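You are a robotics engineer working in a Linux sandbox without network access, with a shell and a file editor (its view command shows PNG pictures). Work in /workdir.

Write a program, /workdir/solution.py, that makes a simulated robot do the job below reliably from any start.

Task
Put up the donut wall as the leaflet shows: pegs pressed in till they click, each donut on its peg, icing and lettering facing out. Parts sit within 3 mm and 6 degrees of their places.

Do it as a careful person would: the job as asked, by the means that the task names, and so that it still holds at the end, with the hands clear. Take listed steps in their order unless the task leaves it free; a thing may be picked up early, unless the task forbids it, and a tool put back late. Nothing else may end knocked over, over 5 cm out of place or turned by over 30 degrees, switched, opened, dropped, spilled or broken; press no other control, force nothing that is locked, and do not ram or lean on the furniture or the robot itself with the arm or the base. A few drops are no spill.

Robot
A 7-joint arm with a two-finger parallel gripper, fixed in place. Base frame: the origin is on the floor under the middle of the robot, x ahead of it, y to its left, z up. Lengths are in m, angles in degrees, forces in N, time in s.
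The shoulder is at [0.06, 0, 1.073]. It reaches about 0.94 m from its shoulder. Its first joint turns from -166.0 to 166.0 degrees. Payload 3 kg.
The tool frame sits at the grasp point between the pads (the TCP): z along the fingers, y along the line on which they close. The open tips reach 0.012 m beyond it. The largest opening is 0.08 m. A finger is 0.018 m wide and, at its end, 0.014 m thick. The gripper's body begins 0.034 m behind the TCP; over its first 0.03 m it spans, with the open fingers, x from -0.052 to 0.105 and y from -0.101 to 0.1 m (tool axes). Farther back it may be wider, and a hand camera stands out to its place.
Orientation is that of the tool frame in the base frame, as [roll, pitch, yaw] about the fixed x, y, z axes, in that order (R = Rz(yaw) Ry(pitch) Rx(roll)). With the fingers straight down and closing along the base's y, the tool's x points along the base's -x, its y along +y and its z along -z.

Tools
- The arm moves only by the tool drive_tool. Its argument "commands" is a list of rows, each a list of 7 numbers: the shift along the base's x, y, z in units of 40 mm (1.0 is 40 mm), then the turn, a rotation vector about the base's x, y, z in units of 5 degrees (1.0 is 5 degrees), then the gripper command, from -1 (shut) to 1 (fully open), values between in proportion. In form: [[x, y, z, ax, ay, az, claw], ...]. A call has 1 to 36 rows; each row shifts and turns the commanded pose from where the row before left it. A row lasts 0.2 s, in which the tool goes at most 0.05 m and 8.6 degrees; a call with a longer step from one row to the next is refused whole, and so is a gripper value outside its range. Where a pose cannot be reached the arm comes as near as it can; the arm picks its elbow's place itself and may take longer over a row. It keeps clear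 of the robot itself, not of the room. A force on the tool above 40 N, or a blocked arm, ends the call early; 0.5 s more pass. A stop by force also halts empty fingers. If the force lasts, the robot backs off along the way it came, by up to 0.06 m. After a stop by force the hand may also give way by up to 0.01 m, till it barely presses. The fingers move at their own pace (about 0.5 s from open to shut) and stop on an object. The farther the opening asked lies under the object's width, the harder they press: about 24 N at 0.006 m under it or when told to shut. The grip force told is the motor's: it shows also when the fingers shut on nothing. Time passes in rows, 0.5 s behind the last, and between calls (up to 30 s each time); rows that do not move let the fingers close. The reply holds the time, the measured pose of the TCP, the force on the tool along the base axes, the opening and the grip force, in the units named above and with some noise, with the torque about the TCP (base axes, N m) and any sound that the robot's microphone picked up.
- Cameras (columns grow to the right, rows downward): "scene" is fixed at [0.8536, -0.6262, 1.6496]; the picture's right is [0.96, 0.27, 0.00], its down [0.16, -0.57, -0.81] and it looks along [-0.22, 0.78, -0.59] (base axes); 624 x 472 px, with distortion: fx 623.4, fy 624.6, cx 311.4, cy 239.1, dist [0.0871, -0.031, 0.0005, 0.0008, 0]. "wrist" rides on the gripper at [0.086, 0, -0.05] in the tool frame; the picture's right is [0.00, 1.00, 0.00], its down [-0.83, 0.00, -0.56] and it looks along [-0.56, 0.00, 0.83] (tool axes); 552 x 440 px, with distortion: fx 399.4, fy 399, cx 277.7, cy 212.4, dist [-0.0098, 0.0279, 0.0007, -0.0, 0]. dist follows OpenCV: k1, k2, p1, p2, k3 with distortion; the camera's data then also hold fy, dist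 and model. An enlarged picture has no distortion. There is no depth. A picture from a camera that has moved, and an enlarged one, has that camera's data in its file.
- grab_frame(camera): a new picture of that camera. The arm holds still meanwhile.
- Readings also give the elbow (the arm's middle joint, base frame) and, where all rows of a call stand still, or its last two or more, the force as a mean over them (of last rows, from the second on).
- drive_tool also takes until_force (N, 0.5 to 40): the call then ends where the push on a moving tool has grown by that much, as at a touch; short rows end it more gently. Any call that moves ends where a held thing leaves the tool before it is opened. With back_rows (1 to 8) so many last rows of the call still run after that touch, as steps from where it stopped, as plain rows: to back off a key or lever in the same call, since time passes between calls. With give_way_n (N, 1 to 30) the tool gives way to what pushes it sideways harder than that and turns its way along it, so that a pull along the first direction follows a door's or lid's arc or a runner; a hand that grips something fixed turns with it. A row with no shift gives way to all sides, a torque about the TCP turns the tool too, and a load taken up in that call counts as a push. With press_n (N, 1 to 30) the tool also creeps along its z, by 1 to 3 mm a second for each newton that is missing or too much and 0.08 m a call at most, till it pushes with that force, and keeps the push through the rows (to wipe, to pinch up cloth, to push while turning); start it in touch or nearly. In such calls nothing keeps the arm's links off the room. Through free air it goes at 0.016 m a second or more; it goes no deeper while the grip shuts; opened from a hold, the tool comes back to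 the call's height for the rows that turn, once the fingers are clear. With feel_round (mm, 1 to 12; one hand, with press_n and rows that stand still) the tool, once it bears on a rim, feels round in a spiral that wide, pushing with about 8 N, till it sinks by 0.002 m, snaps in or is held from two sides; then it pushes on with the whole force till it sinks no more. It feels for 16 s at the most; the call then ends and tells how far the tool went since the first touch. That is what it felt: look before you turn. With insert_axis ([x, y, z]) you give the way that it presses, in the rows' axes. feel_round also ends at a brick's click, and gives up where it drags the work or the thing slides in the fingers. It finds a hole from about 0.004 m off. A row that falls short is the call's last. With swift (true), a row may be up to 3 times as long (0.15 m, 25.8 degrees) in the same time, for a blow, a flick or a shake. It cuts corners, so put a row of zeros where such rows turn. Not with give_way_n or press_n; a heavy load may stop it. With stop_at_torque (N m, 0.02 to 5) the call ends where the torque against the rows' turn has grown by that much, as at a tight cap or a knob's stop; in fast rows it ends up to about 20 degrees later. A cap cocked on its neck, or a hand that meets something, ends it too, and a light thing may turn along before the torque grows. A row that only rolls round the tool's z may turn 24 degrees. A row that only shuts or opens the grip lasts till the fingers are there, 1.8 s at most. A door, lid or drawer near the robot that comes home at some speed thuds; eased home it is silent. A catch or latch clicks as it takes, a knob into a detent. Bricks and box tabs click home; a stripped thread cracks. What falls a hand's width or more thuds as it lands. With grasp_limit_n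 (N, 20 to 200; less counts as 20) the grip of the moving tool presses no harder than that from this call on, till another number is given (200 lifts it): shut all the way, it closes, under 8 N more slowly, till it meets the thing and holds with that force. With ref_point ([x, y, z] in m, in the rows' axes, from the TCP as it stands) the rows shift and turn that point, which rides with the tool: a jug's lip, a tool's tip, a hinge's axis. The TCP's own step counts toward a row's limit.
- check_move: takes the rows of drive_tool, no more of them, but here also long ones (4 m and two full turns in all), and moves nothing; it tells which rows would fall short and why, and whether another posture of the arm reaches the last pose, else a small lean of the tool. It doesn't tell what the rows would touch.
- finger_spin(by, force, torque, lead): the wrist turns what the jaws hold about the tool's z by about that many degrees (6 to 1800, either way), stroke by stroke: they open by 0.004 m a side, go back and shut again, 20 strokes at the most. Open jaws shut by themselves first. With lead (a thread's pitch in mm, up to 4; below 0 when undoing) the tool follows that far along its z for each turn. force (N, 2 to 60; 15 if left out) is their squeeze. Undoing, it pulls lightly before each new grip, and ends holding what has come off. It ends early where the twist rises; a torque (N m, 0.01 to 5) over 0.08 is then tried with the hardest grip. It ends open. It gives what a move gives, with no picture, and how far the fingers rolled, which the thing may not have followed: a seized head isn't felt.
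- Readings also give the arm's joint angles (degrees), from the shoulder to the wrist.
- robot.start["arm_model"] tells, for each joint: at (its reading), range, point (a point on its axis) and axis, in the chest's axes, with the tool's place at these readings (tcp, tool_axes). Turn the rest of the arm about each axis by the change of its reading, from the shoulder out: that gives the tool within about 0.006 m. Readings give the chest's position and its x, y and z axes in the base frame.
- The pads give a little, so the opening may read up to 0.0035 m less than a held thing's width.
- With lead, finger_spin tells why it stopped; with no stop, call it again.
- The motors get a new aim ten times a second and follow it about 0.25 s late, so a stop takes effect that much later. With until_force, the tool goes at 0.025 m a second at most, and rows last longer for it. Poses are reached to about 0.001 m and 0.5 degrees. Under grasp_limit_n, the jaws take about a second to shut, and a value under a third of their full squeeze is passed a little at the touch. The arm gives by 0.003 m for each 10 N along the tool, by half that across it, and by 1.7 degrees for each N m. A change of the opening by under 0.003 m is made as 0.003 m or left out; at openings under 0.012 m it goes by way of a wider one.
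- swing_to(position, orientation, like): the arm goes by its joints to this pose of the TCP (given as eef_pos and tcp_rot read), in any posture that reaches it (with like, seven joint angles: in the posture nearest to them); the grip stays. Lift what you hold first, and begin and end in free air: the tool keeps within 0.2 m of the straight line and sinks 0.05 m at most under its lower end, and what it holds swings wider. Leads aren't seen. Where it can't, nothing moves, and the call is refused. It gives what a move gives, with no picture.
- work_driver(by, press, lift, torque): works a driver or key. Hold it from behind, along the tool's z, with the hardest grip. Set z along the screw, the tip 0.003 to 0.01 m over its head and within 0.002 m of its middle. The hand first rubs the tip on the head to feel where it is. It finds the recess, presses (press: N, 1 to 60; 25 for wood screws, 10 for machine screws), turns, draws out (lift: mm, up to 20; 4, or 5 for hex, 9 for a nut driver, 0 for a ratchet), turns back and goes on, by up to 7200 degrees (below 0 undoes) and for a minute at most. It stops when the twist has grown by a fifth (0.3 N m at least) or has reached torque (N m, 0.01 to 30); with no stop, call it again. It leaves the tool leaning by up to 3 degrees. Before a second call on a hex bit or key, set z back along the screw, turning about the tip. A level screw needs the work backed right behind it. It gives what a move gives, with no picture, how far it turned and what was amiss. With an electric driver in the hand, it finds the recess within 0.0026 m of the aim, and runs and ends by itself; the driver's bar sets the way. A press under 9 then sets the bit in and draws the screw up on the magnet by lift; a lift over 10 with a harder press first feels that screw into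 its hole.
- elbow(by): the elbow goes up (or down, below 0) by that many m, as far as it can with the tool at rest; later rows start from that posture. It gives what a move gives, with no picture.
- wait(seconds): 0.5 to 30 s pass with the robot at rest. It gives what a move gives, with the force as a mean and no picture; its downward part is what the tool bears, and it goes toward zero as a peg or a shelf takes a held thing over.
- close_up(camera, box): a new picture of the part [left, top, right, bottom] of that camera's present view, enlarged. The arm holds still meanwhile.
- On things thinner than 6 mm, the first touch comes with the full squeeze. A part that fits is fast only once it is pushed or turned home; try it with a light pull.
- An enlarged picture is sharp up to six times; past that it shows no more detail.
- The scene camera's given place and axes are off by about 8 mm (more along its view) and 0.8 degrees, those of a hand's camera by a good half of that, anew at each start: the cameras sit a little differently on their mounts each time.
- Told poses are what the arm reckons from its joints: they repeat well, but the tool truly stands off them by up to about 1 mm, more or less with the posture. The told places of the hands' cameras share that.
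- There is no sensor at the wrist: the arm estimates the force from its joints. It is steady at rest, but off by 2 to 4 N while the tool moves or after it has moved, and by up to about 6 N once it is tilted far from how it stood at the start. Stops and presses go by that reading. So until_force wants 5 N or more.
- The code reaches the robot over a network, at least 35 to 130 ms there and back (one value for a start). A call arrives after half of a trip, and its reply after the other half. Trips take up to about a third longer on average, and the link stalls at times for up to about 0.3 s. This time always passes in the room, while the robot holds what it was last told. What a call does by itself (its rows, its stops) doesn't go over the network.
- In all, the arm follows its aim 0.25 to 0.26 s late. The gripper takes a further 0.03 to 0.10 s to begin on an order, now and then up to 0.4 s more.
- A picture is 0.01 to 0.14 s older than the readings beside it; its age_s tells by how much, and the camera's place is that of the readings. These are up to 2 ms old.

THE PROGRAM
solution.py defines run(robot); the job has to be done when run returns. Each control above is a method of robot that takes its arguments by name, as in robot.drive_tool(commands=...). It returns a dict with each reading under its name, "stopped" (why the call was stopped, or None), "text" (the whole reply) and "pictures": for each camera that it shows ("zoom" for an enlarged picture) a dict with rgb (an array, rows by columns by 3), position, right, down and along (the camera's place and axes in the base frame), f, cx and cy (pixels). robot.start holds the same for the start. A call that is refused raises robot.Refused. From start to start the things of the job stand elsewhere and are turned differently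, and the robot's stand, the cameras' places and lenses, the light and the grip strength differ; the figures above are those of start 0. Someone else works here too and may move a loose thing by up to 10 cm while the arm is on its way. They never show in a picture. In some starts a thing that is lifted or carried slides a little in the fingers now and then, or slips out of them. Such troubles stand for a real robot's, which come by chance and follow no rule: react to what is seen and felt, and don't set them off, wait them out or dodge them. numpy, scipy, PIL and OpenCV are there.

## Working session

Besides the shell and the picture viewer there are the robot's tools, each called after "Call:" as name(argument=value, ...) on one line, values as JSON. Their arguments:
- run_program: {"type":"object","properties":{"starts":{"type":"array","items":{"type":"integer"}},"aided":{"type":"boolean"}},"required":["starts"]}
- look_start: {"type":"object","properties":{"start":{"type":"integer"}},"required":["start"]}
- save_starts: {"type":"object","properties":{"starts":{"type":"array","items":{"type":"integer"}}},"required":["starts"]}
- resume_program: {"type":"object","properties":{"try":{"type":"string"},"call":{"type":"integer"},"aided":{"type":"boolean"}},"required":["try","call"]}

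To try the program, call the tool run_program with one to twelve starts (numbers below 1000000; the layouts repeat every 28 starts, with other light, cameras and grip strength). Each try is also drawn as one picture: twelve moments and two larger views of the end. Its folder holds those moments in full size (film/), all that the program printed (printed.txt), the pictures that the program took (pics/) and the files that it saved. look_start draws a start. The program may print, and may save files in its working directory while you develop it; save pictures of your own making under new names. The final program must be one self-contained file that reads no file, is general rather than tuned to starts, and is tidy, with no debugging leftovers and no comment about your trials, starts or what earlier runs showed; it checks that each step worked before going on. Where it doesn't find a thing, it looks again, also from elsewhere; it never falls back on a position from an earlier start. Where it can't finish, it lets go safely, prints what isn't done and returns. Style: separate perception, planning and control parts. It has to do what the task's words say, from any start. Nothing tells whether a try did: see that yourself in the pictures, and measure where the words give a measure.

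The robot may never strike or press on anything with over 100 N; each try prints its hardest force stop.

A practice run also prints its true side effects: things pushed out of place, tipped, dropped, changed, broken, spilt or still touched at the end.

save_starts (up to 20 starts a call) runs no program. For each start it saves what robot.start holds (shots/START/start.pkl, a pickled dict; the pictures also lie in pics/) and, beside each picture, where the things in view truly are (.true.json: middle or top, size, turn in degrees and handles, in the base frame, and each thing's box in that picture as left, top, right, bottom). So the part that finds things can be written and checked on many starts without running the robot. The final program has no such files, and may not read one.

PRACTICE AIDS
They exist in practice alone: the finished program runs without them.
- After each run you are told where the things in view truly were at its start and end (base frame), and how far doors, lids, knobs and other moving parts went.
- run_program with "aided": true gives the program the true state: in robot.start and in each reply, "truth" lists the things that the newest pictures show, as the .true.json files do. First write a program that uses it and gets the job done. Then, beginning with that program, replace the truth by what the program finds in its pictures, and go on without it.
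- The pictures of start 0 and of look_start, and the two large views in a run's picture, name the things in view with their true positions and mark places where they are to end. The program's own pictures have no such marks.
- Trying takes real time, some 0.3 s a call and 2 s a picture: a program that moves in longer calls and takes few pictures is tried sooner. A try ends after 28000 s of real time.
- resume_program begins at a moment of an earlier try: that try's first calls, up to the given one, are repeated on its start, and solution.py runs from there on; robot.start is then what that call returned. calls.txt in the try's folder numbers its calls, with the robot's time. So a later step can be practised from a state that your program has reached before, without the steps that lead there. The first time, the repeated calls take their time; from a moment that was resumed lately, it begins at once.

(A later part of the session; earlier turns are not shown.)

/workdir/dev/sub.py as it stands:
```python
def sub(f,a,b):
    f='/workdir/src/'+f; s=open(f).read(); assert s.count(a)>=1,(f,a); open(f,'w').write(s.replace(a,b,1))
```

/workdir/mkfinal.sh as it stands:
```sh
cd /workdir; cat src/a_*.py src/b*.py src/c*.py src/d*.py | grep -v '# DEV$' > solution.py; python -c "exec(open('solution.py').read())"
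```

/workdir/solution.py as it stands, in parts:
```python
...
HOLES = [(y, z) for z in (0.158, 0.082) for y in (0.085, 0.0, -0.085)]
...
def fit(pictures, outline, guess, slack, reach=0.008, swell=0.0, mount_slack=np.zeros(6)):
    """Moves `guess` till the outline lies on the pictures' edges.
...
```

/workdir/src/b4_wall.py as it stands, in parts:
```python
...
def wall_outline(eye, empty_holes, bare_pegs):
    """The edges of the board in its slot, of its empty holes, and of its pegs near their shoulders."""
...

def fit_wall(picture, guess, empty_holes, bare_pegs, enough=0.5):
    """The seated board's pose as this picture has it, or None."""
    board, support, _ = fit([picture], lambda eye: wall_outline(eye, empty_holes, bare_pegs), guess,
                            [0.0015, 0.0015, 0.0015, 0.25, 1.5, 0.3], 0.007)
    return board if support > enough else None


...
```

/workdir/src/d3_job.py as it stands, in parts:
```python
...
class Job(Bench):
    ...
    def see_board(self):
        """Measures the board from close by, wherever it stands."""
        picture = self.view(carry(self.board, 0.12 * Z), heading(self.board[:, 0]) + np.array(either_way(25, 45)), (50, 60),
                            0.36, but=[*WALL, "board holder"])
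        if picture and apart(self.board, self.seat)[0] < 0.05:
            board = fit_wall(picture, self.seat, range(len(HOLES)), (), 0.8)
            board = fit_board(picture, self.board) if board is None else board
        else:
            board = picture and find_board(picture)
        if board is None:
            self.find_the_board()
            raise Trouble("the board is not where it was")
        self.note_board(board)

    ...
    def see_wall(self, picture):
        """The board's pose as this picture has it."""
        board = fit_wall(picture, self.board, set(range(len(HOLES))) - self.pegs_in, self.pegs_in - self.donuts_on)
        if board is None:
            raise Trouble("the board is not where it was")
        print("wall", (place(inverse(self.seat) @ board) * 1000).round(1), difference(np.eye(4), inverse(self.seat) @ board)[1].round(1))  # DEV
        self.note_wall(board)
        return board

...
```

View /workdir/dev/g.png

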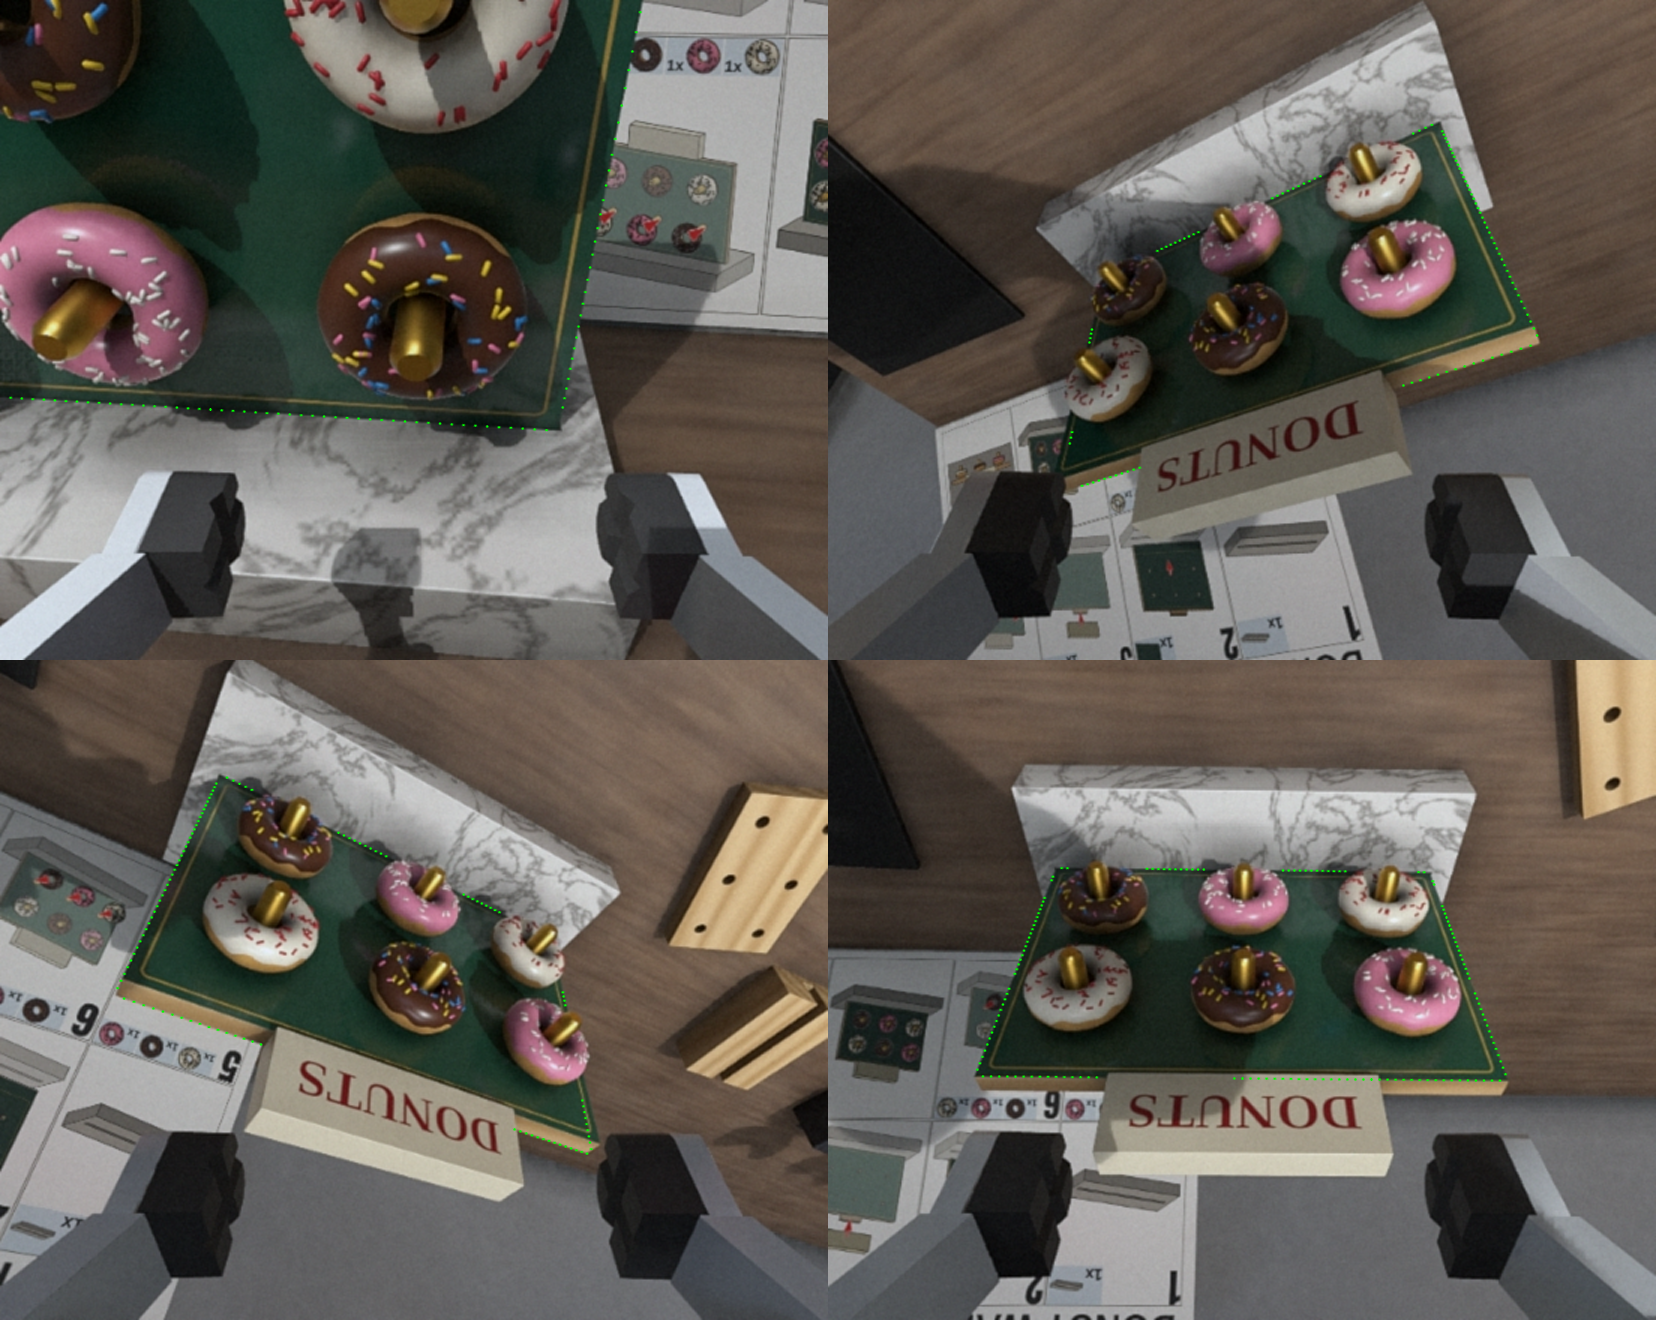

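```bash
cd /workdir && cat > /tmp/e.py <<'E'
exec(open('dev/sub.py').read())
sub('b4_wall.py','''def fit_wall(picture, guess, empty_holes, bare_pegs, enough=0.5):
    """The seated board's pose as this picture has it, or None."""
    board, support, _ = fit([picture], lambda eye: wall_outline(eye, empty_holes, bare_pegs), guess,
                            [0.0015, 0.0015, 0.0015, 0.25, 1.5, 0.3], 0.007)
''','''def fit_wall(picture, guesses, empty_holes, bare_pegs, enough=0.5):
    """The seated board's pose as this picture has it, or None."""
    board, support, _ = max((fit([picture], lambda eye: wall_outline(eye, empty_holes, bare_pegs), guess,
                                 [0.0015, 0.0015, 0.0015, 0.25, 1.5, 0.3], 0.007) for guess in guesses),
                            key=lambda result: result[1])
''')
sub('d3_job.py','fit_wall(picture, self.seat, range','fit_wall(picture, [self.seat], range')
sub('d3_job.py','board = fit_wall(picture, self.board, set(range(len(HOLES))) - self.pegs_in, self.pegs_in - self.donuts_on)',
 'board = fit_wall(picture, [self.seat, self.board], set(range(len(HOLES))) - self.pegs_in, self.pegs_in - self.donuts_on)')
E
python /tmp/e.py; sh mkfinal.sh; wc solution.py; python -m pyflakes solution.py 2>&1 | head; grep -n "print(" solution.py; awk 'length>130' solution.py | wc -l; awk '{ if (length>m) m=length } END {print m}' solution.py; grep -n "#" solution.py | grep -v -- "-----" | head -60
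```

```text
  2582  15507 132817 solution.py
python3.13: No module named pyflakes
2524:                print(f"{step.__name__.replace('_', ' ')}: {trouble}")
2582:        print("Not done: " + "; ".join(job.undone()) if job.undone() else "The donut wall is up.")
19
142
21:# The kit and the leaflet's plan
54:# Geometry
141:# Perception: pictures and the fitting of outlines
462:# Perception: the foot, and the camera's calibration on it
540:# Perception: the board and the sign
636:# Perception: the pegs
694:# Perception: the donuts
810:# Perception: the wall as it goes up
858:# Perception: the donut in the hand
895:# Perception: things that have fallen, and may lie in any way
904:# A thing's surface points for each of its paints, from its middle; that middle in its own frame; the
905:# attitudes to try; its outline; the poses in which it looks much the same; and the size of a cell.
1041:# Planning: kinematics, clearance and routes
1047:# Link (0 upper arm, 1 forearm, 2 its turning part, 3 wrist), place in the link, radius.
1171:# A way to do something: the tool's poses in turn, how it holds a thing, and the posture to begin in.
1327:# Planning: views, grasps and ways into place
1329:# How far the board can rock in its slot.
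1331:# Azimuths from straight ahead, elevations, distance and roll.
1421:# Holds for things that have fallen: near the sign's ends, across a peg, and all round a donut.
1494:# Control: the arm
1500:# What the hand carries: its boxes and the direction to keep up, in the tool frame; a check that it
1501:# is still there; and the tool's pose at which it was taken.
1653:# Control: looking and handling
1836:# Control: the job
```

```bash
cd /workdir && cat src/b2_things.py src/b3_small.py
```

```text
# ------------------------------------------------------------------------------------------------
# Perception: the foot, and the camera's calibration on it
# ------------------------------------------------------------------------------------------------
FLAT = np.array([0.01, 0.01, 0, 0, 0, 5.0])


def foot_outline(_eye):
    slot = polygon(rectangle(SLOT, FOOT[2], SLOT_X), LIGHT, 0.004)
    slot[:, 2] *= -1
    return np.concatenate([polygon(rectangle(FOOT, FOOT[2]), LIGHT), slot])


def find_foot(picture):
    """The foot, known by its dark slot between two bright bands, or None."""
    plan = Plan(picture, ground(picture, TABLE_Z + FOOT[2]), 0.5, 0.003)

    def score(mean):
        steps = [mean(0, (side * 0.012, side * 0.05), y) - mean(0, (-0.004, 0.004), y)
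                 for side in (-1, 1) for y in ((-0.13, -0.045), (-0.045, 0.045), (0.045, 0.13))]
        for side in (-1, 1):
            end = (side * 0.133, side * 0.143)
            steps.append(mean(0, (-0.004, 0.004), end) - mean(0, (-0.004, 0.004), (side * 0.112, side * 0.128)))
            steps.append(mean(0, (-0.05, 0.05), end) - mean(0, (-0.05, 0.05), (side * 0.148, side * 0.163)) + 0.15)
        return (mean(-1, (-0.05, 0.05), (-0.163, 0.163)) > 0.995) * np.min(steps, 0)

    strength, frame = plan.search([np.log(plan.light + 3)], score, 2.0)
    if strength < 0.25:
        return None
    if frame[:2, 0] @ place(frame)[:2] < 0:
        frame = frame @ turn(Z, 180)
    frame, support, _ = fit([picture], foot_outline, frame @ shift(-SLOT_X, 0, -FOOT[2]), FLAT + [0, 0, 0.004, 0, 0, 0])
    return standing(*place(frame)[:2], heading(frame[:, 0])) if support > 0.7 else None


def shows_foot(picture, foot):
    """Whether the picture agrees with this pose of the foot."""
    if picture.shows(carry(foot, foot_outline(picture.eye)[:, 0]), rim=10).sum() < 20:
        return True
    return fit([picture], foot_outline, foot, [0.003, 0.003, 0.001, 0, 0, 0.3], 0.005)[1] > 0.35


def white_balance(pictures, foot):
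    """The gains that make the marble a neutral light grey."""
    spots = carry(foot, grid(np.r_[-0.06:-0.015:0.004, 0.012:0.06:0.004], np.r_[-0.13:0.13:0.004], [FOOT[2]]))
    colours = np.concatenate([p.sample(p.project(spots), p.raw)[p.shows(spots)] for p in pictures])
    colours = colours[colours.max(1) <= max(250, np.percentile(colours.max(1), 20))]
    return 180 / np.median(colours[colours.sum(1) >= np.median(colours.sum(1))], 0)


def calibrate(pictures, foot):
    """The foot's pose and the camera's true mount, from pictures of the foot from several sides.

    The foot is first fitted in each picture alone; the mount is what makes these fits agree.
    """
    mount_slack, corners = np.array([0.005, 0.005, 0.008, 0.6, 0.6, 0.6]), rectangle(FOOT, FOOT[2])
    seen = []
    for picture in pictures:
        fits = []
        for offset in sorted(grid(either_way(0.015, 0.03), either_way(0.025), [0]), key=np.linalg.norm):
            fits.append(fit([picture], foot_outline, foot @ shift(offset), [0.02, 0.02, 0.02, 1, 1, 3], 0.025))
            if fits[-1][1] > 0.9:
                break
        alone, support, _ = max(fits, key=lambda result: result[1])
        seen.append((picture.project(carry(alone, corners)), support ** 4))

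    def residuals(step):
        return np.concatenate([weight * (picture.project(carry(foot @ nudge(step[:6]), corners), nudge(step[6:])) - pixels).ravel()
                               for picture, (pixels, weight) in zip(pictures, seen)])

    step = settle(residuals, np.zeros(12), np.r_[0.015, 0.015, 0, 0, 0, 2, mount_slack], 1.0, 2.0, rounds=10)
    foot, remount = foot @ nudge(step[:6]), nudge(step[6:])
    for reach in (0.005, 0.002):
        for picture in pictures:
            picture.mount = picture.mount @ remount
        foot, support, remount = fit(pictures, foot_outline, foot, [0.01, 0.01, 0.002, 0, 0, 2], reach, 1.0, mount_slack)
    return foot, pictures[0].mount @ remount, support


# ------------------------------------------------------------------------------------------------
# Perception: the board and the sign
# ------------------------------------------------------------------------------------------------
GREEN = unit(GOLD - 1.5 * WARM)
CREAM = unit(GOLD - WARM)


def is_green(warm, gold):
    return (gold > 22) & (warm < 6)


def is_cream(plan):
    return (plan.gold > 3) & (plan.gold < 20) & (plan.warm < 11) & (plan.light > 14) | plan.glare


def board_outline(_eye):
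    """The rim of the green face, as far as it stands out of a slot."""
    x, y, top = -BOARD[0] / 2, BOARD[1] / 2, BOARD[2]
    return np.concatenate([edge((x, -y, top), (x, y, top), -Z, unit(0.15 * GREEN - LIGHT), 0.004)]
                          + [edge((x, side * y, 0.03), (x, side * y, top), -side * Y, unit(0.4 * GREEN - LIGHT), 0.004)
                             for side in (-1, 1)])


def fit_board(picture, guess):
    """The board that stands in the slot near the guess, however deep and askew, or None."""
    board, support, _ = fit([picture], board_outline, guess, [0.0004, 0.012, 0.012, 4, 1.5, 0.2], 0.025)
    return board if support > 0.6 else None


def find_board(picture):
    """The board that stands upright with its green face toward the camera, or None."""
    centre = ground(picture, TABLE_Z + 0.11)
    plans = [Plan(picture, shift(0, 0, rise) @ centre, 0.45, 0.003) for rise in (-0.045, 0.05)]
    strip = np.all([is_green(plan.warm, plan.gold) & plan.shown for plan in plans], 0)
    labels, count = ndimage.label(ndimage.binary_closing(strip, iterations=2))
    if not count:
        return None
    points = plans[0].points[labels == 1 + np.argmax(np.bincount(labels.ravel())[1:])]
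    if len(points) < 100:
        return None
    across, along = np.linalg.eigh(np.cov(points[:, :2].T))[1].T
    across = across * np.sign(across @ (points.mean(0) - picture.eye)[:2])
    spread = np.percentile((points - points.mean(0))[:, :2] @ along, [1, 99])
    fits = [fit([picture], board_outline, standing(*(points.mean(0)[:2] + along * middle), heading(across), TABLE_Z + 0.008),
                [0.02, 0.02, 0, 0, 0, 8], 0.025)[:2] for middle in spread + [BOARD[1] / 2, -BOARD[1] / 2]]
    frame, support = max(fits, key=lambda result: result[1])
    return frame if support > 0.6 else None


def sign_outline(eye):
    return box_outline(SIGN, eye, CREAM)


def fit_sign(picture, guess, slack=FLAT, reach=0.012):
    sign, support, _ = fit([picture], sign_outline, guess, slack, reach)
    return sign if support > 0.55 else None


def find_sign(picture):
    """The sign that stands on the table, whichever way it faces, or None."""
    centre = ground(picture, TABLE_Z)
    cell = 0.002 if picture.scale(place(centre)) > 1200 else 0.003
    plans = [Plan(picture, shift(0, 0, z) @ centre, 150 * cell, cell) for z in (0.036, 0.018)]
    cream = np.all([ndimage.binary_fill_holes(is_cream(plan)) & plan.shown for plan in plans], 0)

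    def score(mean):
        inside = np.min([mean(0, (-0.008, 0.008), (y, y + 0.04)) for y in (-0.06, -0.02, 0.02)], 0)
        flanks = [mean(0, (side * 0.024, side * 0.036), (-0.06, 0.06)) for side in (-1, 1)]
        flanks += [mean(0, (-0.01, 0.01), (side * 0.07, side * 0.09)) for side in (-1, 1)]
        return inside - np.max(flanks, 0) + 0.2 * mean(0, (-0.014, 0.014), (-0.07, 0.07))

    strength, frame = plans[0].search([cream], score, 4.0)
    return fit_sign(picture, standing(*place(frame)[:2], heading(frame[:, 0]))) if strength > 0.4 else None


def lettering(picture, sign):
    """The sign's pose with its lettering toward -x, or None if the picture does not tell."""
    if carry(inverse(sign), picture.eye)[0] > 0:
        sign = sign @ turn(Z, 180)
    face = carry(sign, grid([-SIGN[0] / 2], np.linspace(-0.045, 0.045, 60), np.linspace(0.011, 0.031, 12)))
    _, warm, _ = picture.tones_at(face)
    if len(warm) < 0.6 * len(face) or unit(face.mean(0) - picture.eye) @ sign[:3, 0] < 0.25:
        return None
    return sign if np.mean(warm > 28) > 0.08 else sign @ turn(Z, 180)


def slotted(picture, sign):
    """The sign's pose with its slot toward -z, or None if the picture does not tell."""
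    over = shift(SIGN[2] * Z) @ turn(X, 180)
    if carry(inverse(sign), picture.eye)[2] > 0:
        sign = sign @ over
    slot, *ends = (picture.tones_at(carry(sign, grid([-0.002, 0, 0.002], y + np.linspace(-0.01, 0.01, 8), [0])))[0]
                   for y in (0, -0.046, 0.046))
    if min(len(slot), len(np.concatenate(ends))) < 20 or unit(place(sign) - picture.eye) @ sign[:3, 2] < 0.25:
        return None
    print("slot", round(np.median(slot) / np.median(np.concatenate(ends)), 2))  # DEV
    return sign if np.median(slot) < 0.72 * np.median(np.concatenate(ends)) else sign @ over
# ------------------------------------------------------------------------------------------------
# Perception: the pegs
# ------------------------------------------------------------------------------------------------
PEG_SEATS = grid([-PEG_PITCH / 2, PEG_PITCH / 2], [-PEG_PITCH, 0, PEG_PITCH], [PEG_HOLDER[2]])
BRASS = unit(GOLD + 0.5 * WARM)


def is_brass(warm, gold):
    return (gold > 42) & (warm > 14)


def peg_outline(eye):
    """The silhouette of a peg's body."""
    angles = np.arctan2(eye[1], eye[0]) + np.linspace(0, 2 * np.pi, 24, endpoint=False)
    out = np.c_[np.cos(angles), np.sin(angles), 0 * angles]
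    inner = (out @ eye > PEG_RADIUS) == (eye[2] > PEG_BODY / 2)
    rim = np.where(inner[:, None], PEG_RADIUS * out, 0.0053 * out + (PEG_BODY - 0.0015) * Z)
    parts = [curve(rim, np.cross(Z, out), -out + np.outer(2 * inner - 1, Z), BRASS)]
    graze = np.arccos(min(1, PEG_RADIUS / np.linalg.norm(eye[:2])))
    if graze > 1:
        for side in (bearing(np.degrees(angles[0] + graze)), bearing(np.degrees(angles[0] - graze))):
            parts.append(edge(PEG_RADIUS * side + (PEG_BODY - 0.003) * Z, PEG_RADIUS * side, -side, BRASS, 0.003))
    return np.concatenate(parts)


def shows_peg(picture, peg):
    """Whether there is brass along the peg's axis; None if that is hidden."""
    _, warm, gold = picture.tones_at(carry(peg, grid([-0.002, 0.002], [-0.002, 0.002], np.linspace(0.012, 0.038, 9))))
    return bool(np.mean(is_brass(warm, gold)) > 0.5) if len(warm) > 12 else None


def find_peg_holder(picture):
    """The block of pale wood in which pegs stand, or None."""
    centre = ground(picture, TABLE_Z + PEG_HOLDER[2])
    cell = 0.002 if picture.scale(place(centre)) > 1200 else 0.003
    plan = Plan(picture, centre, 150 * cell, cell)
    wood = (plan.gold > 5) & (plan.warm > 7) & (plan.light > 12) | plan.glare

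    def score(mean):
        inside = np.min([mean(0, (0, i * 0.038), (0, j * 0.064)) for i in (-1, 1) for j in (-1, 1)], 0)
        flanks = [mean(0, (side * 0.046, side * 0.06), (-0.06, 0.06)) for side in (-1, 1)]
        flanks += [mean(0, (-0.036, 0.036), (side * 0.072, side * 0.086)) for side in (-1, 1)]
        return inside - np.mean(flanks, 0) + 4 * np.minimum(mean(1, (-0.045, 0.045), (-0.07, 0.07)), 0.05)

    strength, frame = plan.search([wood, is_brass(plan.warm, plan.gold)], score, 4.0)
    if strength < 0.55:
        return None
    frame, support, _ = fit([picture], lambda eye: box_outline(PEG_HOLDER, eye, GOLD),
                            standing(*place(frame)[:2], heading(frame[:, 0])), FLAT)
    return frame if support > 0.5 else None


def fit_peg(picture, guess, offset, tilt):
    """The peg that is at most about so far off and so tilted from the guess, or None."""
    peg, support, _ = fit([picture], peg_outline, guess, [offset, offset, 0, tilt, tilt, 0], 0.006, swell=1.0)
    return peg if support > 0.55 and shows_peg(picture, peg) else None


# ------------------------------------------------------------------------------------------------
# Perception: the donuts
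# ------------------------------------------------------------------------------------------------
RIM_TINTS = {"pink": unit(WARM - 0.4 * GOLD + 0.4 * LIGHT), "brown": unit(WARM - 0.5 * GOLD),
             "white": unit(LIGHT + 0.3 * GOLD), "dough": unit(0.5 * WARM + 0.6 * GOLD + LIGHT)}


def donut_outline(eye, colour):
    """The outer silhouette of a donut, and that of its hole."""
    angles = np.linspace(0, 2 * np.pi, 48, endpoint=False)
    out = np.c_[np.cos(angles), np.sin(angles), 0 * angles]
    ring, tube = (DONUT_RADIUS + DONUT_HOLE) / 2, np.array([1, 1, 0]) * (DONUT_RADIUS - DONUT_HOLE) / 2 + Z * DONUT_HEIGHT / 2
    sight = unit(eye - ring * out)
    normal = unit(out * np.abs(sight[:, 2:]) - Z * np.sign(sight[:, 2:]) * (sight * out).sum(1, keepdims=True))
    parts = []
    for side in (1, -1):
        points = ring * out + side * tube * unit(tube * normal)
        tangents = np.roll(points, -1, 0) - np.roll(points, 1, 0)
        tint = np.where(points[:, 2:] < -0.002, RIM_TINTS["dough"], RIM_TINTS[colour])
        samples = curve(points, tangents, -side * normal, tint)
        if side > 0:
            parts.append(samples)
        elif abs(unit(eye)[2]) > 0.68:
            parts.append(samples[(np.abs(out @ unit(eye)) > 0.85 * (1 - unit(eye)[2] ** 2))][::2])
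    return np.concatenate(parts)


def face_of(picture, donut):
    """The colour of the donut's face that is turned to the camera, or None if it is no donut's."""
    side = np.sign(carry(inverse(donut), picture.eye)[2])
    spots = [radius * bearing(angle) + side * 0.008 * Z for radius in (0.014, 0.018, 0.022) for angle in range(0, 360, 6)]
    samples = picture.tones_at(carry(donut, spots))
    if len(samples[0]) < 40:
        return None
    light, warm, gold = np.median(samples, 1)
    if warm < 12:
        return "white" if abs(gold) < 12 and light > 28 else None
    if gold > 14:
        return "dough"
    if gold < -30 or gold < -20 and light > 60:
        return "pink"
    return "brown" if gold < -8 else None


def fit_donut(pictures, guess, colour, reach=0.004):
    """The donut's pose near the guess, and the share of its outline that was found."""
    return fit(pictures, lambda eye: donut_outline(eye, colour), guess, [0.006, 0.006, 0.003, 8, 8, 0], reach)[:2]


def best_donut(pictures, guess, colour):
    """As fit_donut; if that fits badly, other tilts and distances are tried."""
    best, away = fit_donut(pictures, guess, colour, 0.006), bearing(heading(place(guess) - pictures[0].eye))
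    for tilt, further in itertools.product(either_way(18), either_way(0.011)):
        if best[1] < 0.75 and (tilt or further):
            start = along_axis(turn(np.cross(Z, away), tilt)[:3, 2], place(guess) + further * away)
            best = max(best, fit_donut(pictures, start, colour, 0.006), key=lambda found: found[1])
    return best


def rings_in(picture, height):
    """The places where rings of a donut's size seem to lie on a surface at this height."""
    cell = 0.002
    plan = Plan(picture, ground(picture, height + 0.018), 0.45, cell)

    def ring(image, radius):
        steps = [np.round(radius * bearing(angle)[:2] / cell).astype(int) for angle in range(0, 360, 30)]
        return np.array([np.roll(image, -step, (0, 1)) for step in steps])

    def roundness(layer):
        layer = cv2.GaussianBlur(layer, (0, 0), 1.6)
        body = ring(layer, 0.019)
        return np.sort(np.minimum(body, np.median(body, 0)) - ring(layer, 0.035), 0)[1:7].mean(0)

    light = 30 * np.log(plan.light + 6)
    hollow = np.median(ring(light, 0.018), 0) - cv2.GaussianBlur(light, (0, 0), 1.5)
    pale = np.maximum(roundness(light), roundness(0.5 * light - plan.warm))
    score = np.maximum(roundness((np.abs(plan.gold + 2) + np.maximum(plan.warm - 18, 0)).clip(6, 36)), np.minimum(pale, 2 * hollow))
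    score *= ring(plan.shown, 0.022).all(0) * picture.looks_down_on(plan.points)
    peaks = np.argwhere((score > 4) & (score == ndimage.maximum_filter(score, 21)))
    return [shift(picture.at_height(picture.project(plan.points[row, column]), height + 0.0145))
            for row, column in sorted(peaks.tolist(), key=lambda peak: -score[tuple(peak)])[:12]]


def find_donuts(picture, guesses=()):
    """The donuts that lie flat or nearly so, each as the colour of its upper face and its pose."""
    fits, found = [], []
    for guess in [guess for guess in guesses if picture.looks_down_on(place(guess))] + rings_in(picture, TABLE_Z):
        face = face_of(picture, guess)
        if face:
            fits.append((face, *best_donut([picture], guess, face)))
    for face, donut, support in sorted(fits, key=lambda item: -item[2]):
        if (support > (0.62 if face == "white" else 0.45) and face_of(picture, donut) == face
                and all(apart(donut, other)[0] > 0.03 for _, other in found)):
            found.append((face, donut))
    return found


def clearance_in(picture):
    """A function that tells how far points lie from anything in the picture but the table's bare wood."""
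    plan = Plan(picture, ground(picture, TABLE_Z), 0.5, 0.004)
    clutter = ndimage.binary_opening((np.abs(plan.warm - 17) > 9) | (np.abs(plan.gold + 2) > 9), np.ones((2, 2))) | ~plan.shown
    distance = plan.cell * ndimage.distance_transform_edt(~clutter)

    def clearance(points):
        cells = np.round(carry(inverse(plan.frame), points)[..., :2] / plan.cell).astype(int) + plan.middle
        return distance[tuple(cells.clip(0, 2 * plan.middle).T)]

    return clearance


def slate_share(picture, points):
    """The share of these points under which the picture shows the slate."""
    _, warm, _ = picture.tones_at(points * (1, 1, 0) + (TABLE_Z + 0.007) * Z)
    return np.sum(warm < 8) / max(len(warm), 1)
```

```bash
cd /workdir && cat src/b5_fallen.py src/c2_grasps.py
```

```text
# ------------------------------------------------------------------------------------------------
# Perception: things that have fallen, and may lie in any way
# ------------------------------------------------------------------------------------------------
PAINTS = {"brass": lambda plan: ndimage.binary_fill_holes(is_brass(plan.warm, plan.gold)),
          "dough": lambda plan: (plan.gold > 12) & (plan.warm > 21),
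          "pink": lambda plan: (plan.gold < -22) & (plan.warm > 12),
          "brown": lambda plan: (plan.gold < -8) & (plan.warm > 12),
          "white": lambda plan: (np.abs(plan.gold) < 12) & (plan.warm < 12) & (plan.light > 24),
          "cream": lambda plan: ndimage.binary_fill_holes(is_cream(plan))}

# A thing's surface points for each of its paints, from its middle; that middle in its own frame; the
# attitudes to try; its outline; the poses in which it looks much the same; and the size of a cell.
Shape = collections.namedtuple("Shape", "surfaces middle attitudes outline twins cell")


def turned(profile, spacing):
    """Points on the surface that a line of (radius, z) sweeps round the z axis."""
    line = np.concatenate([np.linspace(a, b, 2 + int(np.linalg.norm(np.subtract(a, b)) / spacing))[1:]
                           for a, b in zip(profile, profile[1:])])
    return np.array([radius * bearing(angle) + z * Z for radius, z in line
                     for angle in np.linspace(0, 360, 1 + int(2 * np.pi * radius / spacing), endpoint=False)])


def all_directions(count=200):
    """Poses whose z axes are spread evenly over all directions."""
    return [along_axis(np.sqrt(1 - z * z) * bearing(137.508 * k) + z * Z, np.zeros(3))
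            for k, z in enumerate(np.linspace(-1, 1, count))]


def lying_peg_outline(eye):
    side = unit(np.cross(Z, eye))
    tenon = [edge(way * HOLE_RADIUS * side - 0.002 * Z, way * HOLE_RADIUS * side - PEG_TENON * Z, -way * side, BRASS, 0.0015)
             for way in (-1, 1)]
    return np.concatenate([peg_outline(eye), *tenon])


@functools.cache
def peg_shape():
    middle = (PEG_BODY - PEG_TENON) / 2 * Z
    profile = [(0, -PEG_TENON), (0.003, -PEG_TENON), (0.004, -0.007), (0.004, 0), (PEG_RADIUS, 0),
               (PEG_RADIUS, PEG_BODY - 0.002), (0.004, PEG_BODY), (0, PEG_BODY)]
    return Shape({"brass": turned(profile, 0.0007) - middle}, middle, all_directions(), lying_peg_outline,
                 [np.eye(4), shift(2 * middle) @ turn(X, 180)], 0.001)


@functools.cache
def donut_shape(colour):
    half = (DONUT_RADIUS - DONUT_HOLE) / 2
    points = turned([(DONUT_HOLE + half, 0) + bearing(angle)[:2] * (half, DONUT_HEIGHT / 2) for angle in range(0, 361, 6)], 0.0014)
    return Shape({colour: points[points[:, 2] > -0.001], "dough": points[points[:, 2] <= -0.001]}, np.zeros(3), all_directions(),
                 lambda eye: donut_outline(eye, colour), [np.eye(4)], 0.002)


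@functools.cache
def sign_shape():
    points = Box(np.eye(4), SIGN).filled(0.002)
    attitudes = [turn(Z, yaw) @ turn(X, tilt) @ turn(Y, roll) for yaw in range(0, 180, 8)
                 for tilt, roll in [(90, 0)] + list(itertools.product(either_way(15), (0, 45, 90, 135)))]
    return Shape({"cream": points[(np.abs(points) > SIGN / 2 - 1e-4).any(1)]}, SIGN[2] / 2 * Z, attitudes,
                 lambda eye: box_outline(SIGN, eye, None), [np.eye(4)], 0.003)


def painted(plan, picture, paints, known):
    """For each paint, 1 where the plan shows it, -1 where it shows none of them, and 0 elsewhere and on known things."""
    beyond, clear = 2 * plan.points - picture.eye, plan.shown.copy()
    for box in known:
        clear &= ~box.grown(0.003).hides(picture.eye, beyond)
    masks = [ndimage.binary_closing(PAINTS[paint](plan)) for paint in paints]
    bare = ~ndimage.binary_closing(np.any(masks, 0), iterations=2)
    return [np.float32(clear & mask) - (clear & bare) for mask in masks]


def patches(picture, shape, known, foot):
    """The places on the table or the foot that show a good deal of one of the shape's paints, the likeliest first."""
    plan, found = Plan(picture, ground(picture, TABLE_Z + 0.037), 0.45, 0.002), []
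    area = sum(len(points) for points in shape.surfaces.values()) * shape.cell ** 2 / 8
    for layer in painted(plan, picture, shape.surfaces, known):
        labels, _ = ndimage.label(ndimage.binary_opening((layer > 0) & picture.looks_down_on(plan.points)))
        for label, size in enumerate(np.bincount(labels.ravel()) * plan.cell ** 2 / area):
            if label and 0.12 < size < 3:
                pixel = picture.project(plan.points[labels == label].mean(0))
                low, high = (picture.at_height(pixel, TABLE_Z + height) for height in (0.015, FOOT[2] + 0.012))
                found.append((abs(np.log(size)), high if foot.holds(high - 0.02 * Z, -0.005) else low))
    return [spot for _, spot in sorted(found, key=lambda item: item[0])]


class Sighting:
    """What a picture shows of a shape's paints round a spot, drawn on the plane there that faces the camera."""

    def __init__(self, picture, shape, spot, margin, known=()):
        self.points = np.concatenate(list(shape.surfaces.values()))
        self.paints = np.repeat(np.arange(len(shape.surfaces)), [len(points) for points in shape.surfaces.values()])
        self.half = int(1.4 * np.linalg.norm(self.points, axis=1).max() / shape.cell)
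        self.plan = Plan(picture, along_axis(picture.eye - spot, spot), (self.half + 0.5) * shape.cell + margin, shape.cell)
        self.layers, self.distance = painted(self.plan, picture, shape.surfaces, known), np.linalg.norm(picture.eye - spot)

    def cells(self, points, limit):
        """Where points, given from the spot, fall in a square of cells that reaches so far from it; and their depths."""
        local = points @ self.plan.frame[:3, :3]
        flat = local[:, :2] * self.distance / (self.distance - local[:, 2:]) / self.plan.cell
        return (np.round(flat).astype(int).clip(-limit, limit) + limit).T, local[:, 2]

    def agreement(self, attitude):
        """For each shift of the shape in this attitude, the area that shows the right paint less that which does not; and its area."""
        cells, depths = self.cells(self.points @ attitude[:3, :3].T, self.half)
        stencil, order = np.full((2 * self.half + 1,) * 2, -1), np.argsort(depths)
        stencil[tuple(cells[:, order])] = self.paints[order]
        return (sum(cv2.matchTemplate(layer, np.float32(stencil == paint), cv2.TM_CCORR) for paint, layer in enumerate(self.layers)),
                np.sum(stencil >= 0))


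def likeness(pictures, shape, thing, known=()):
    """From -1 to 1, how well the pictures' colours agree with the shape at this pose."""
    sums = [Sighting(picture, shape, carry(thing, shape.middle), 0, known).agreement(thing) for picture in pictures]
    return sum(score.item() for score, _ in sums) / sum(area for _, area in sums)


def lies_there(picture, shape, thing):
    """Whether the picture agrees with the shape at this pose, as far as it can tell without depth."""
    again, support, _ = fit([picture], shape.outline, thing, [0.003, 0.003, 0.003, 3, 3, 3], 0.004, swell=0.5)
    aside = np.linalg.norm(np.cross(place(again) - place(thing), unit(place(thing) - picture.eye)))
    print("lies there", round(support, 2), round(aside, 4), round(likeness([picture], shape, thing), 2))  # DEV
    return aside < 0.004 and support > (0.4 if likeness([picture], shape, thing) > 0.1 else 0.7)


def above_table(thing, shape):
    """The pose, raised if it has the shape reach into the table."""
    lowest = carry(thing, np.concatenate(list(shape.surfaces.values())) + shape.middle)[:, 2].min()
    return shift(0, 0, max(TABLE_Z - lowest, 0)) @ thing


def locate(pictures, shape, spot, known):
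    """The pose of the shape that lies near the spot, from pictures taken from several sides; or None."""
    for margin in (0.045, 0.012):
        sightings = [Sighting(picture, shape, spot, margin, known) for picture in pictures]
        offsets = grid(*[np.linspace(-margin, margin, 41)] * 3)
        offsets = offsets[offsets[:, 2] + spot[2] > TABLE_Z + 0.003]
        scores = [np.array([sighting.agreement(attitude)[0] for attitude in shape.attitudes]) for sighting in sightings]
        cells = [sighting.cells(offsets, score.shape[1] // 2)[0] for sighting, score in zip(sightings, scores)]
        likely = np.argsort(-sum(score.max(0)[tuple(at)] for score, at in zip(scores, cells)))[:2000]
        totals = sum(score[:, at[0, likely], at[1, likely]] for score, at in zip(scores, cells))
        attitude, offset = np.unravel_index(np.argmax(totals), totals.shape)
        spot = spot + offsets[likely[offset]]
    guess = shift(spot) @ shape.attitudes[attitude] @ shift(-shape.middle)
    fits = [fit(pictures, shape.outline, guess @ twin, [0.003, 0.003, 0.003, 8, 8, 8], 0.005, swell=0.5)[:2] for twin in shape.twins]
    thing, support = max(fits, key=lambda found: found[1] + likeness(pictures, shape, found[0], known))
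    print("located", place(thing), [(round(s, 2), round(likeness(pictures, shape, t, known), 2)) for t, s in fits])  # DEV
    return above_table(thing, shape) if support > (0.5 if likeness(pictures, shape, thing, known) > 0.2 else 0.85) else None
# ------------------------------------------------------------------------------------------------
# Planning: views, grasps and ways into place
# ------------------------------------------------------------------------------------------------
# How far the board can rock in its slot.
ROCK = 2.0
# Azimuths from straight ahead, elevations, distance and roll.
CALIBRATION_VIEWS = [((0, 25, -25), (74, 66), 0.5, 0), ((0,), (60, 52), 0.32, 0), ((-90, -65), (62, 70, 80), 0.28, 0),
                     ((0,), (70, 62, 54), 0.30, 180), ((90, 65), (62, 70, 80), 0.28, 0)]


def viewpoint(target, azimuth, elevation, distance, roll=0.0):
    """The tool pose from which the camera looks at the target, along this azimuth and so steeply down.

    With no roll the hand rides under the camera's far side; with a roll of 180, under its near side.
    """
    along = bearing(azimuth) * np.cos(np.radians(elevation)) - Z * np.sin(np.radians(elevation))
    right = bearing(azimuth + 90)
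    camera = pose(np.c_[right, np.cross(along, right), along], target - distance * along)
    return camera @ turn(Z, roll) @ inverse(CAMERA)


def downward(position, azimuth):
    """The tool pose with the fingers straight down and the camera toward this azimuth."""
    return pose(np.c_[bearing(azimuth), bearing(azimuth - 90), -Z], position)


def views(room, target, azimuths, elevations, distance):
    """Unblocked views of the target. Azimuths and elevations come in the order of preference."""
    options = [Option(0.12 * (i + j), [viewpoint(target, azimuth, elevation, distance, roll)])
               for i, azimuth in enumerate(azimuths) for j, elevation in enumerate(elevations) for roll in (0, 180)]
    gaps = room.hand_gap([option.tools[0] for option in options], 0.08)
    tall = [box for name in ("board", "leaflet") for box in room.things.get(name, []) if not box.holds(target, 0.02)]
    return [option for option, gap in zip(options, gaps)
            if gap > 0.02 and not any(box.hides(place(option.tools[0] @ CAMERA), target) for box in tall)]


def grasps(room, thing, holds, opening, back, lift):
    """The ways to take a thing: from `back` behind the hold, then up by `lift`.

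    `holds` are pairs of a cost and the tool's pose in the thing's frame. Tight ones cost more, as do those tried before.
    """
    tools = np.array([thing @ hold for _, hold in holds])
    holds, tools = list(itertools.compress(holds, within_reach(tools))), tools[within_reach(tools)]
    if not holds:
        return []
    paths = [tools @ shift(0, 0, -back * share) for share in (1, 0.5, 0.2, 0)]
    gaps = np.min([room.hand_gap(path, opening, but=("unseen", "table")) for path in paths], 0)
    above = box_gaps(tools, HAND_BOXES + finger_boxes(opening), room.things["table"])
    repeats = sum(((np.linalg.norm(tools[:, :3, 3] - place(tried), axis=1) < 0.015) & (np.abs(tools[:, :3, 1] @ tried[:3, 1]) > 0.95)
                   & (tools[:, :3, 2] @ tried[:3, 2] > 0.9) for tried in room.grasps_tried), np.zeros(len(tools)))
    return [Option(cost + 60 * max(0.012 - gap, 0) + 1.5 * repeat, [start, tool, shift(0, 0, lift) @ tool], hold)
            for (cost, hold), start, tool, gap, height, repeat in zip(holds, paths[0], tools, gaps, above, repeats)
            if gap > 0.002 and height > 0.0008]


def edge_holds(heights, offsets, tilts, skews=(0,), rolls=(0,)):
    """Holds from above on a thing that is thin along its x: off its middle, tilted in its plane, askew to it."""
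    return [(12 * abs(offset) + 0.03 * abs(tilt) + 0.02 * abs(skew) + 0.04 * abs(roll) + 60 * (height - heights[0]),
             downward((0, offset, height), side + skew) @ turn(Y, tilt) @ turn(X, roll))
            for height, offset, side, tilt, skew, roll in itertools.product(heights, offsets, (90, -90), tilts, skews, rolls)]


def pinched(hold):
    """The hold on a light, boxy thing once the shutting fingers have turned it square to them."""
    axis = np.cross(hold[:3, 1], max([X, Y, Z, -X, -Y, -Z], key=lambda normal: normal @ hold[:3, 1]))
    return pose(turn(unit(axis), np.degrees(np.arcsin(np.linalg.norm(axis))))[:3, :3] @ hold[:3, :3], place(hold))


def between_fingers(size, hold):
    """The width of a boxy thing in this hold."""
    return size[np.argmax(np.abs(hold[:3, 1]))]


def round_holds(height, tilts=(0,)):
    """Holds from above on a round thing, from every side; tilted ones are shallower."""
    return [(0.06 * abs(tilt), downward((0, 0, 0), azimuth) @ turn(Y, tilt) @ shift(0, 0, -height - 0.00012 * abs(tilt)))
            for azimuth in range(0, 360, 15) for tilt in tilts]


def lying_holds(along, azimuths, skews, tilts, offsets=(0,)):
    """Holds from above on a peg that lies with its x down; at azimuth 0 the camera is toward its free end."""
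    return [(0.02 * abs(tilt) + 0.04 * abs(skew) + 600 * spare + 150 * abs(offset), shift(0, 0, along) @ turn(Y, -90)
             @ downward((0, 0, 0.007 + 0.00012 * min(abs(tilt), 30) + spare), azimuth + skew) @ shift(offset, 0, 0) @ turn(Y, tilt))
            for azimuth, skew, tilt, offset, spare in itertools.product(azimuths, skews, tilts, offsets, (0.0003, 0.0015, 0.003))]


BOARD_HOLDS = [(cost + 100 * abs(hold[1, 3]), hold)
               for cost, hold in edge_holds((0.190, 0.194, 0.198), either_way(0.02), either_way(8, 16, 24, 32, 40))]
SIGN_HOLDS = edge_holds((0.033, 0.037), either_way(0.02), either_way(10, 20, 30))
SIGN_FETCHES = edge_holds((0.030, 0.037), either_way(0.017, 0.034, 0.048), (-20, 0, 20, 28, 35, 42), either_way(20, 32),
                          either_way(12, 21, 28))
PEG_HOLDS = [(0.15 * tilt, downward((0, 0, PEG_BODY - 0.008), azimuth) @ turn(Y, -tilt))
             for azimuth in range(0, 360, 15) for tilt in (0, 10, 20)]
DONUT_HOLDS = round_holds(0.004, (*either_way(12, 24, 36), 48))

# Holds for things that have fallen: near the sign's ends, across a peg, and all round a donut.
SIGN_END_HOLDS = [(2 + 200 * (height - 0.007) + 0.02 * abs(tilt - 45) + 0.08 * abs(skew),
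                   shift(SIGN[2] / 2 * Z) @ turn(Y, roll) @ downward((0, 0.05 * end, height), 90 * side + skew) @ turn(Y, -end * side * tilt))
                  for roll, end, side, height, tilt, skew in itertools.product(
                      (0, 90, 180, 270), (1, -1), (1, -1), (0.007, 0.009), (-15, 0, 15, 30, 45, 60), either_way(20))]
LYING_PEG_HOLDS = lying_holds(0.035, (0,), (0,), (0, -12, -20, -27))
PEG_FETCHES = (lying_holds(PEG_SIZE[2] / 2 - PEG_TENON, (0, 180), either_way(15, 30), either_way(14, 27))
               + lying_holds(PEG_SIZE[2] / 2 - PEG_TENON, (90, -90), either_way(5, 12), (*either_way(14, 27), 42, 58), either_way(0.008))
               + [(2, turn(X, 180) @ downward((0, 0, -0.006), azimuth) @ turn(Y, 44)) for azimuth in range(0, 360, 20)])
TURNING_HOLDS = [(200 * back, downward((0, 0, 0), azimuth) @ turn(Y, tilt) @ shift(0, 0, -back))
                 for azimuth in range(0, 360, 15) for tilt in range(-180, 180, 12) for back in (0.002, 0.005, 0.008)]


def upright_hold(hold):
    """The same hold on a round thing, with the thing's frame turned so that the camera is toward its x."""
    return turn(Z, -90 - heading(hold[:, 1])) @ hold


def on_end(hold):
    """The pose over a spot in which the sign stands on one end, with the hand that so holds it at the other."""
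    return shift(SIGN[1] / 2 * Z) @ turn(X, 90 * np.sign(hold[1, 3])) @ shift(-SIGN[2] / 2 * Z)


def on_its_side(hold):
    """The pose over a spot in which a peg lies, and the same hold on it with the hand on top."""
    hold = pinched(hold) if hold[0, 2] > 0.8 else hold
    return shift(PEG_RADIUS * Z) @ turn(Y, 90), turn(Z, -heading(hold[:, 2])) @ hold


def laying(hold):
    """The best pose over a spot in which to let go of a donut so held, so that it ends icing up; and its cost.

    The hand may keep it from lying level or from touching the table; then it topples or sinks the rest of the way.
    """
    hand, ways = np.concatenate([box.filled(1) for box in HAND_BOXES + finger_boxes(0.072)]), []
    for tilt in either_way(15, 30, 45, 55, 62, 68):
        resting = DONUT_HEIGHT / 2 + 0.018 * abs(np.sin(np.radians(tilt))) + 0.002
        height = max(resting, 0.006 - carry(turn(Y, tilt) @ hold, hand)[:, 2].min())
        ways.append((0.03 * abs(tilt) + 150 * (height - resting), shift(0, 0, height) @ turn(Y, tilt)))
    return min(ways, key=lambda way: way[0])


def free_places(room, clearance, hold, boxes):
    """The ways to set a thing down on bare table. The hold and its boxes are given from the spot that it is to go on."""
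    outline = np.concatenate([box.filled(0.012) for box in boxes])
    hand = np.concatenate([box.moved(hold).filled(0.02) for box in HAND_BOXES + finger_boxes(0.07)])
    spots = carry(room.middle, grid(np.r_[-0.23:-0.09:0.022], np.r_[-0.4:0.4:0.03], [0]))
    things = [shift(spot) @ turn(Z, yaw) for spot in spots[clearance(spots) > 0.03] for yaw in range(0, 360, 24)]
    spaces = [clearance(carry(thing, outline)).min() * clearance(carry(thing, hand[hand[:, 2] < 0.015])).all() for thing in things]
    options = [Option(40 * max(0.04 - space, 0) + 15 * max(0.12 - room.inside(place(thing)), 0)
                      + 3 * abs(np.linalg.norm((place(thing) - SHOULDER)[:2]) - 0.52),
                      [shift(0, 0, 0.06) @ thing @ hold, thing @ hold, thing @ hold @ shift(0, 0, -0.06)], thing)
               for thing, space in zip(things, spaces) if space > 0.008]
    if not options:
        return []
    gaps = room.hand_gap([option.tools[1:] for option in options], 0.07, but=("table", "unseen")).reshape(-1, 2).min(1)
    usable = (gaps > 0.012) & within_reach(np.array([option.tools[1] for option in options]))
    return sorted(itertools.compress(options, usable), key=lambda option: option.cost)[:150]


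def corner_first(side):
    """The board's poses, from its seat, that bring one corner into the slot and then the whole edge.

    The corner is drawn across the slot till it drops in, and along it to its end.
    """
    corner, rim = side * BOARD[1] / 2 * Y, SLOT[2]
    stages = [(-4, -14, 14, 5, 3), (-4, -14, -3, 5, 3), (5, -14, -3.5, 5, 3), (0, -14, -5, 5, 0), (0, -14, -10, 5, 0),
              (0, 4, -10, 5, 0), (0, 4, -11, 0, 0), (0, 1, -17, 0, 0)]
    return [shift(corner + np.array([x, side * y, z]) / 1000 + rim * Z) @ turn(Y, -lean) @ turn(X, -side * tilt) @ shift(-corner)
            for x, y, z, tilt, lean in stages]
```

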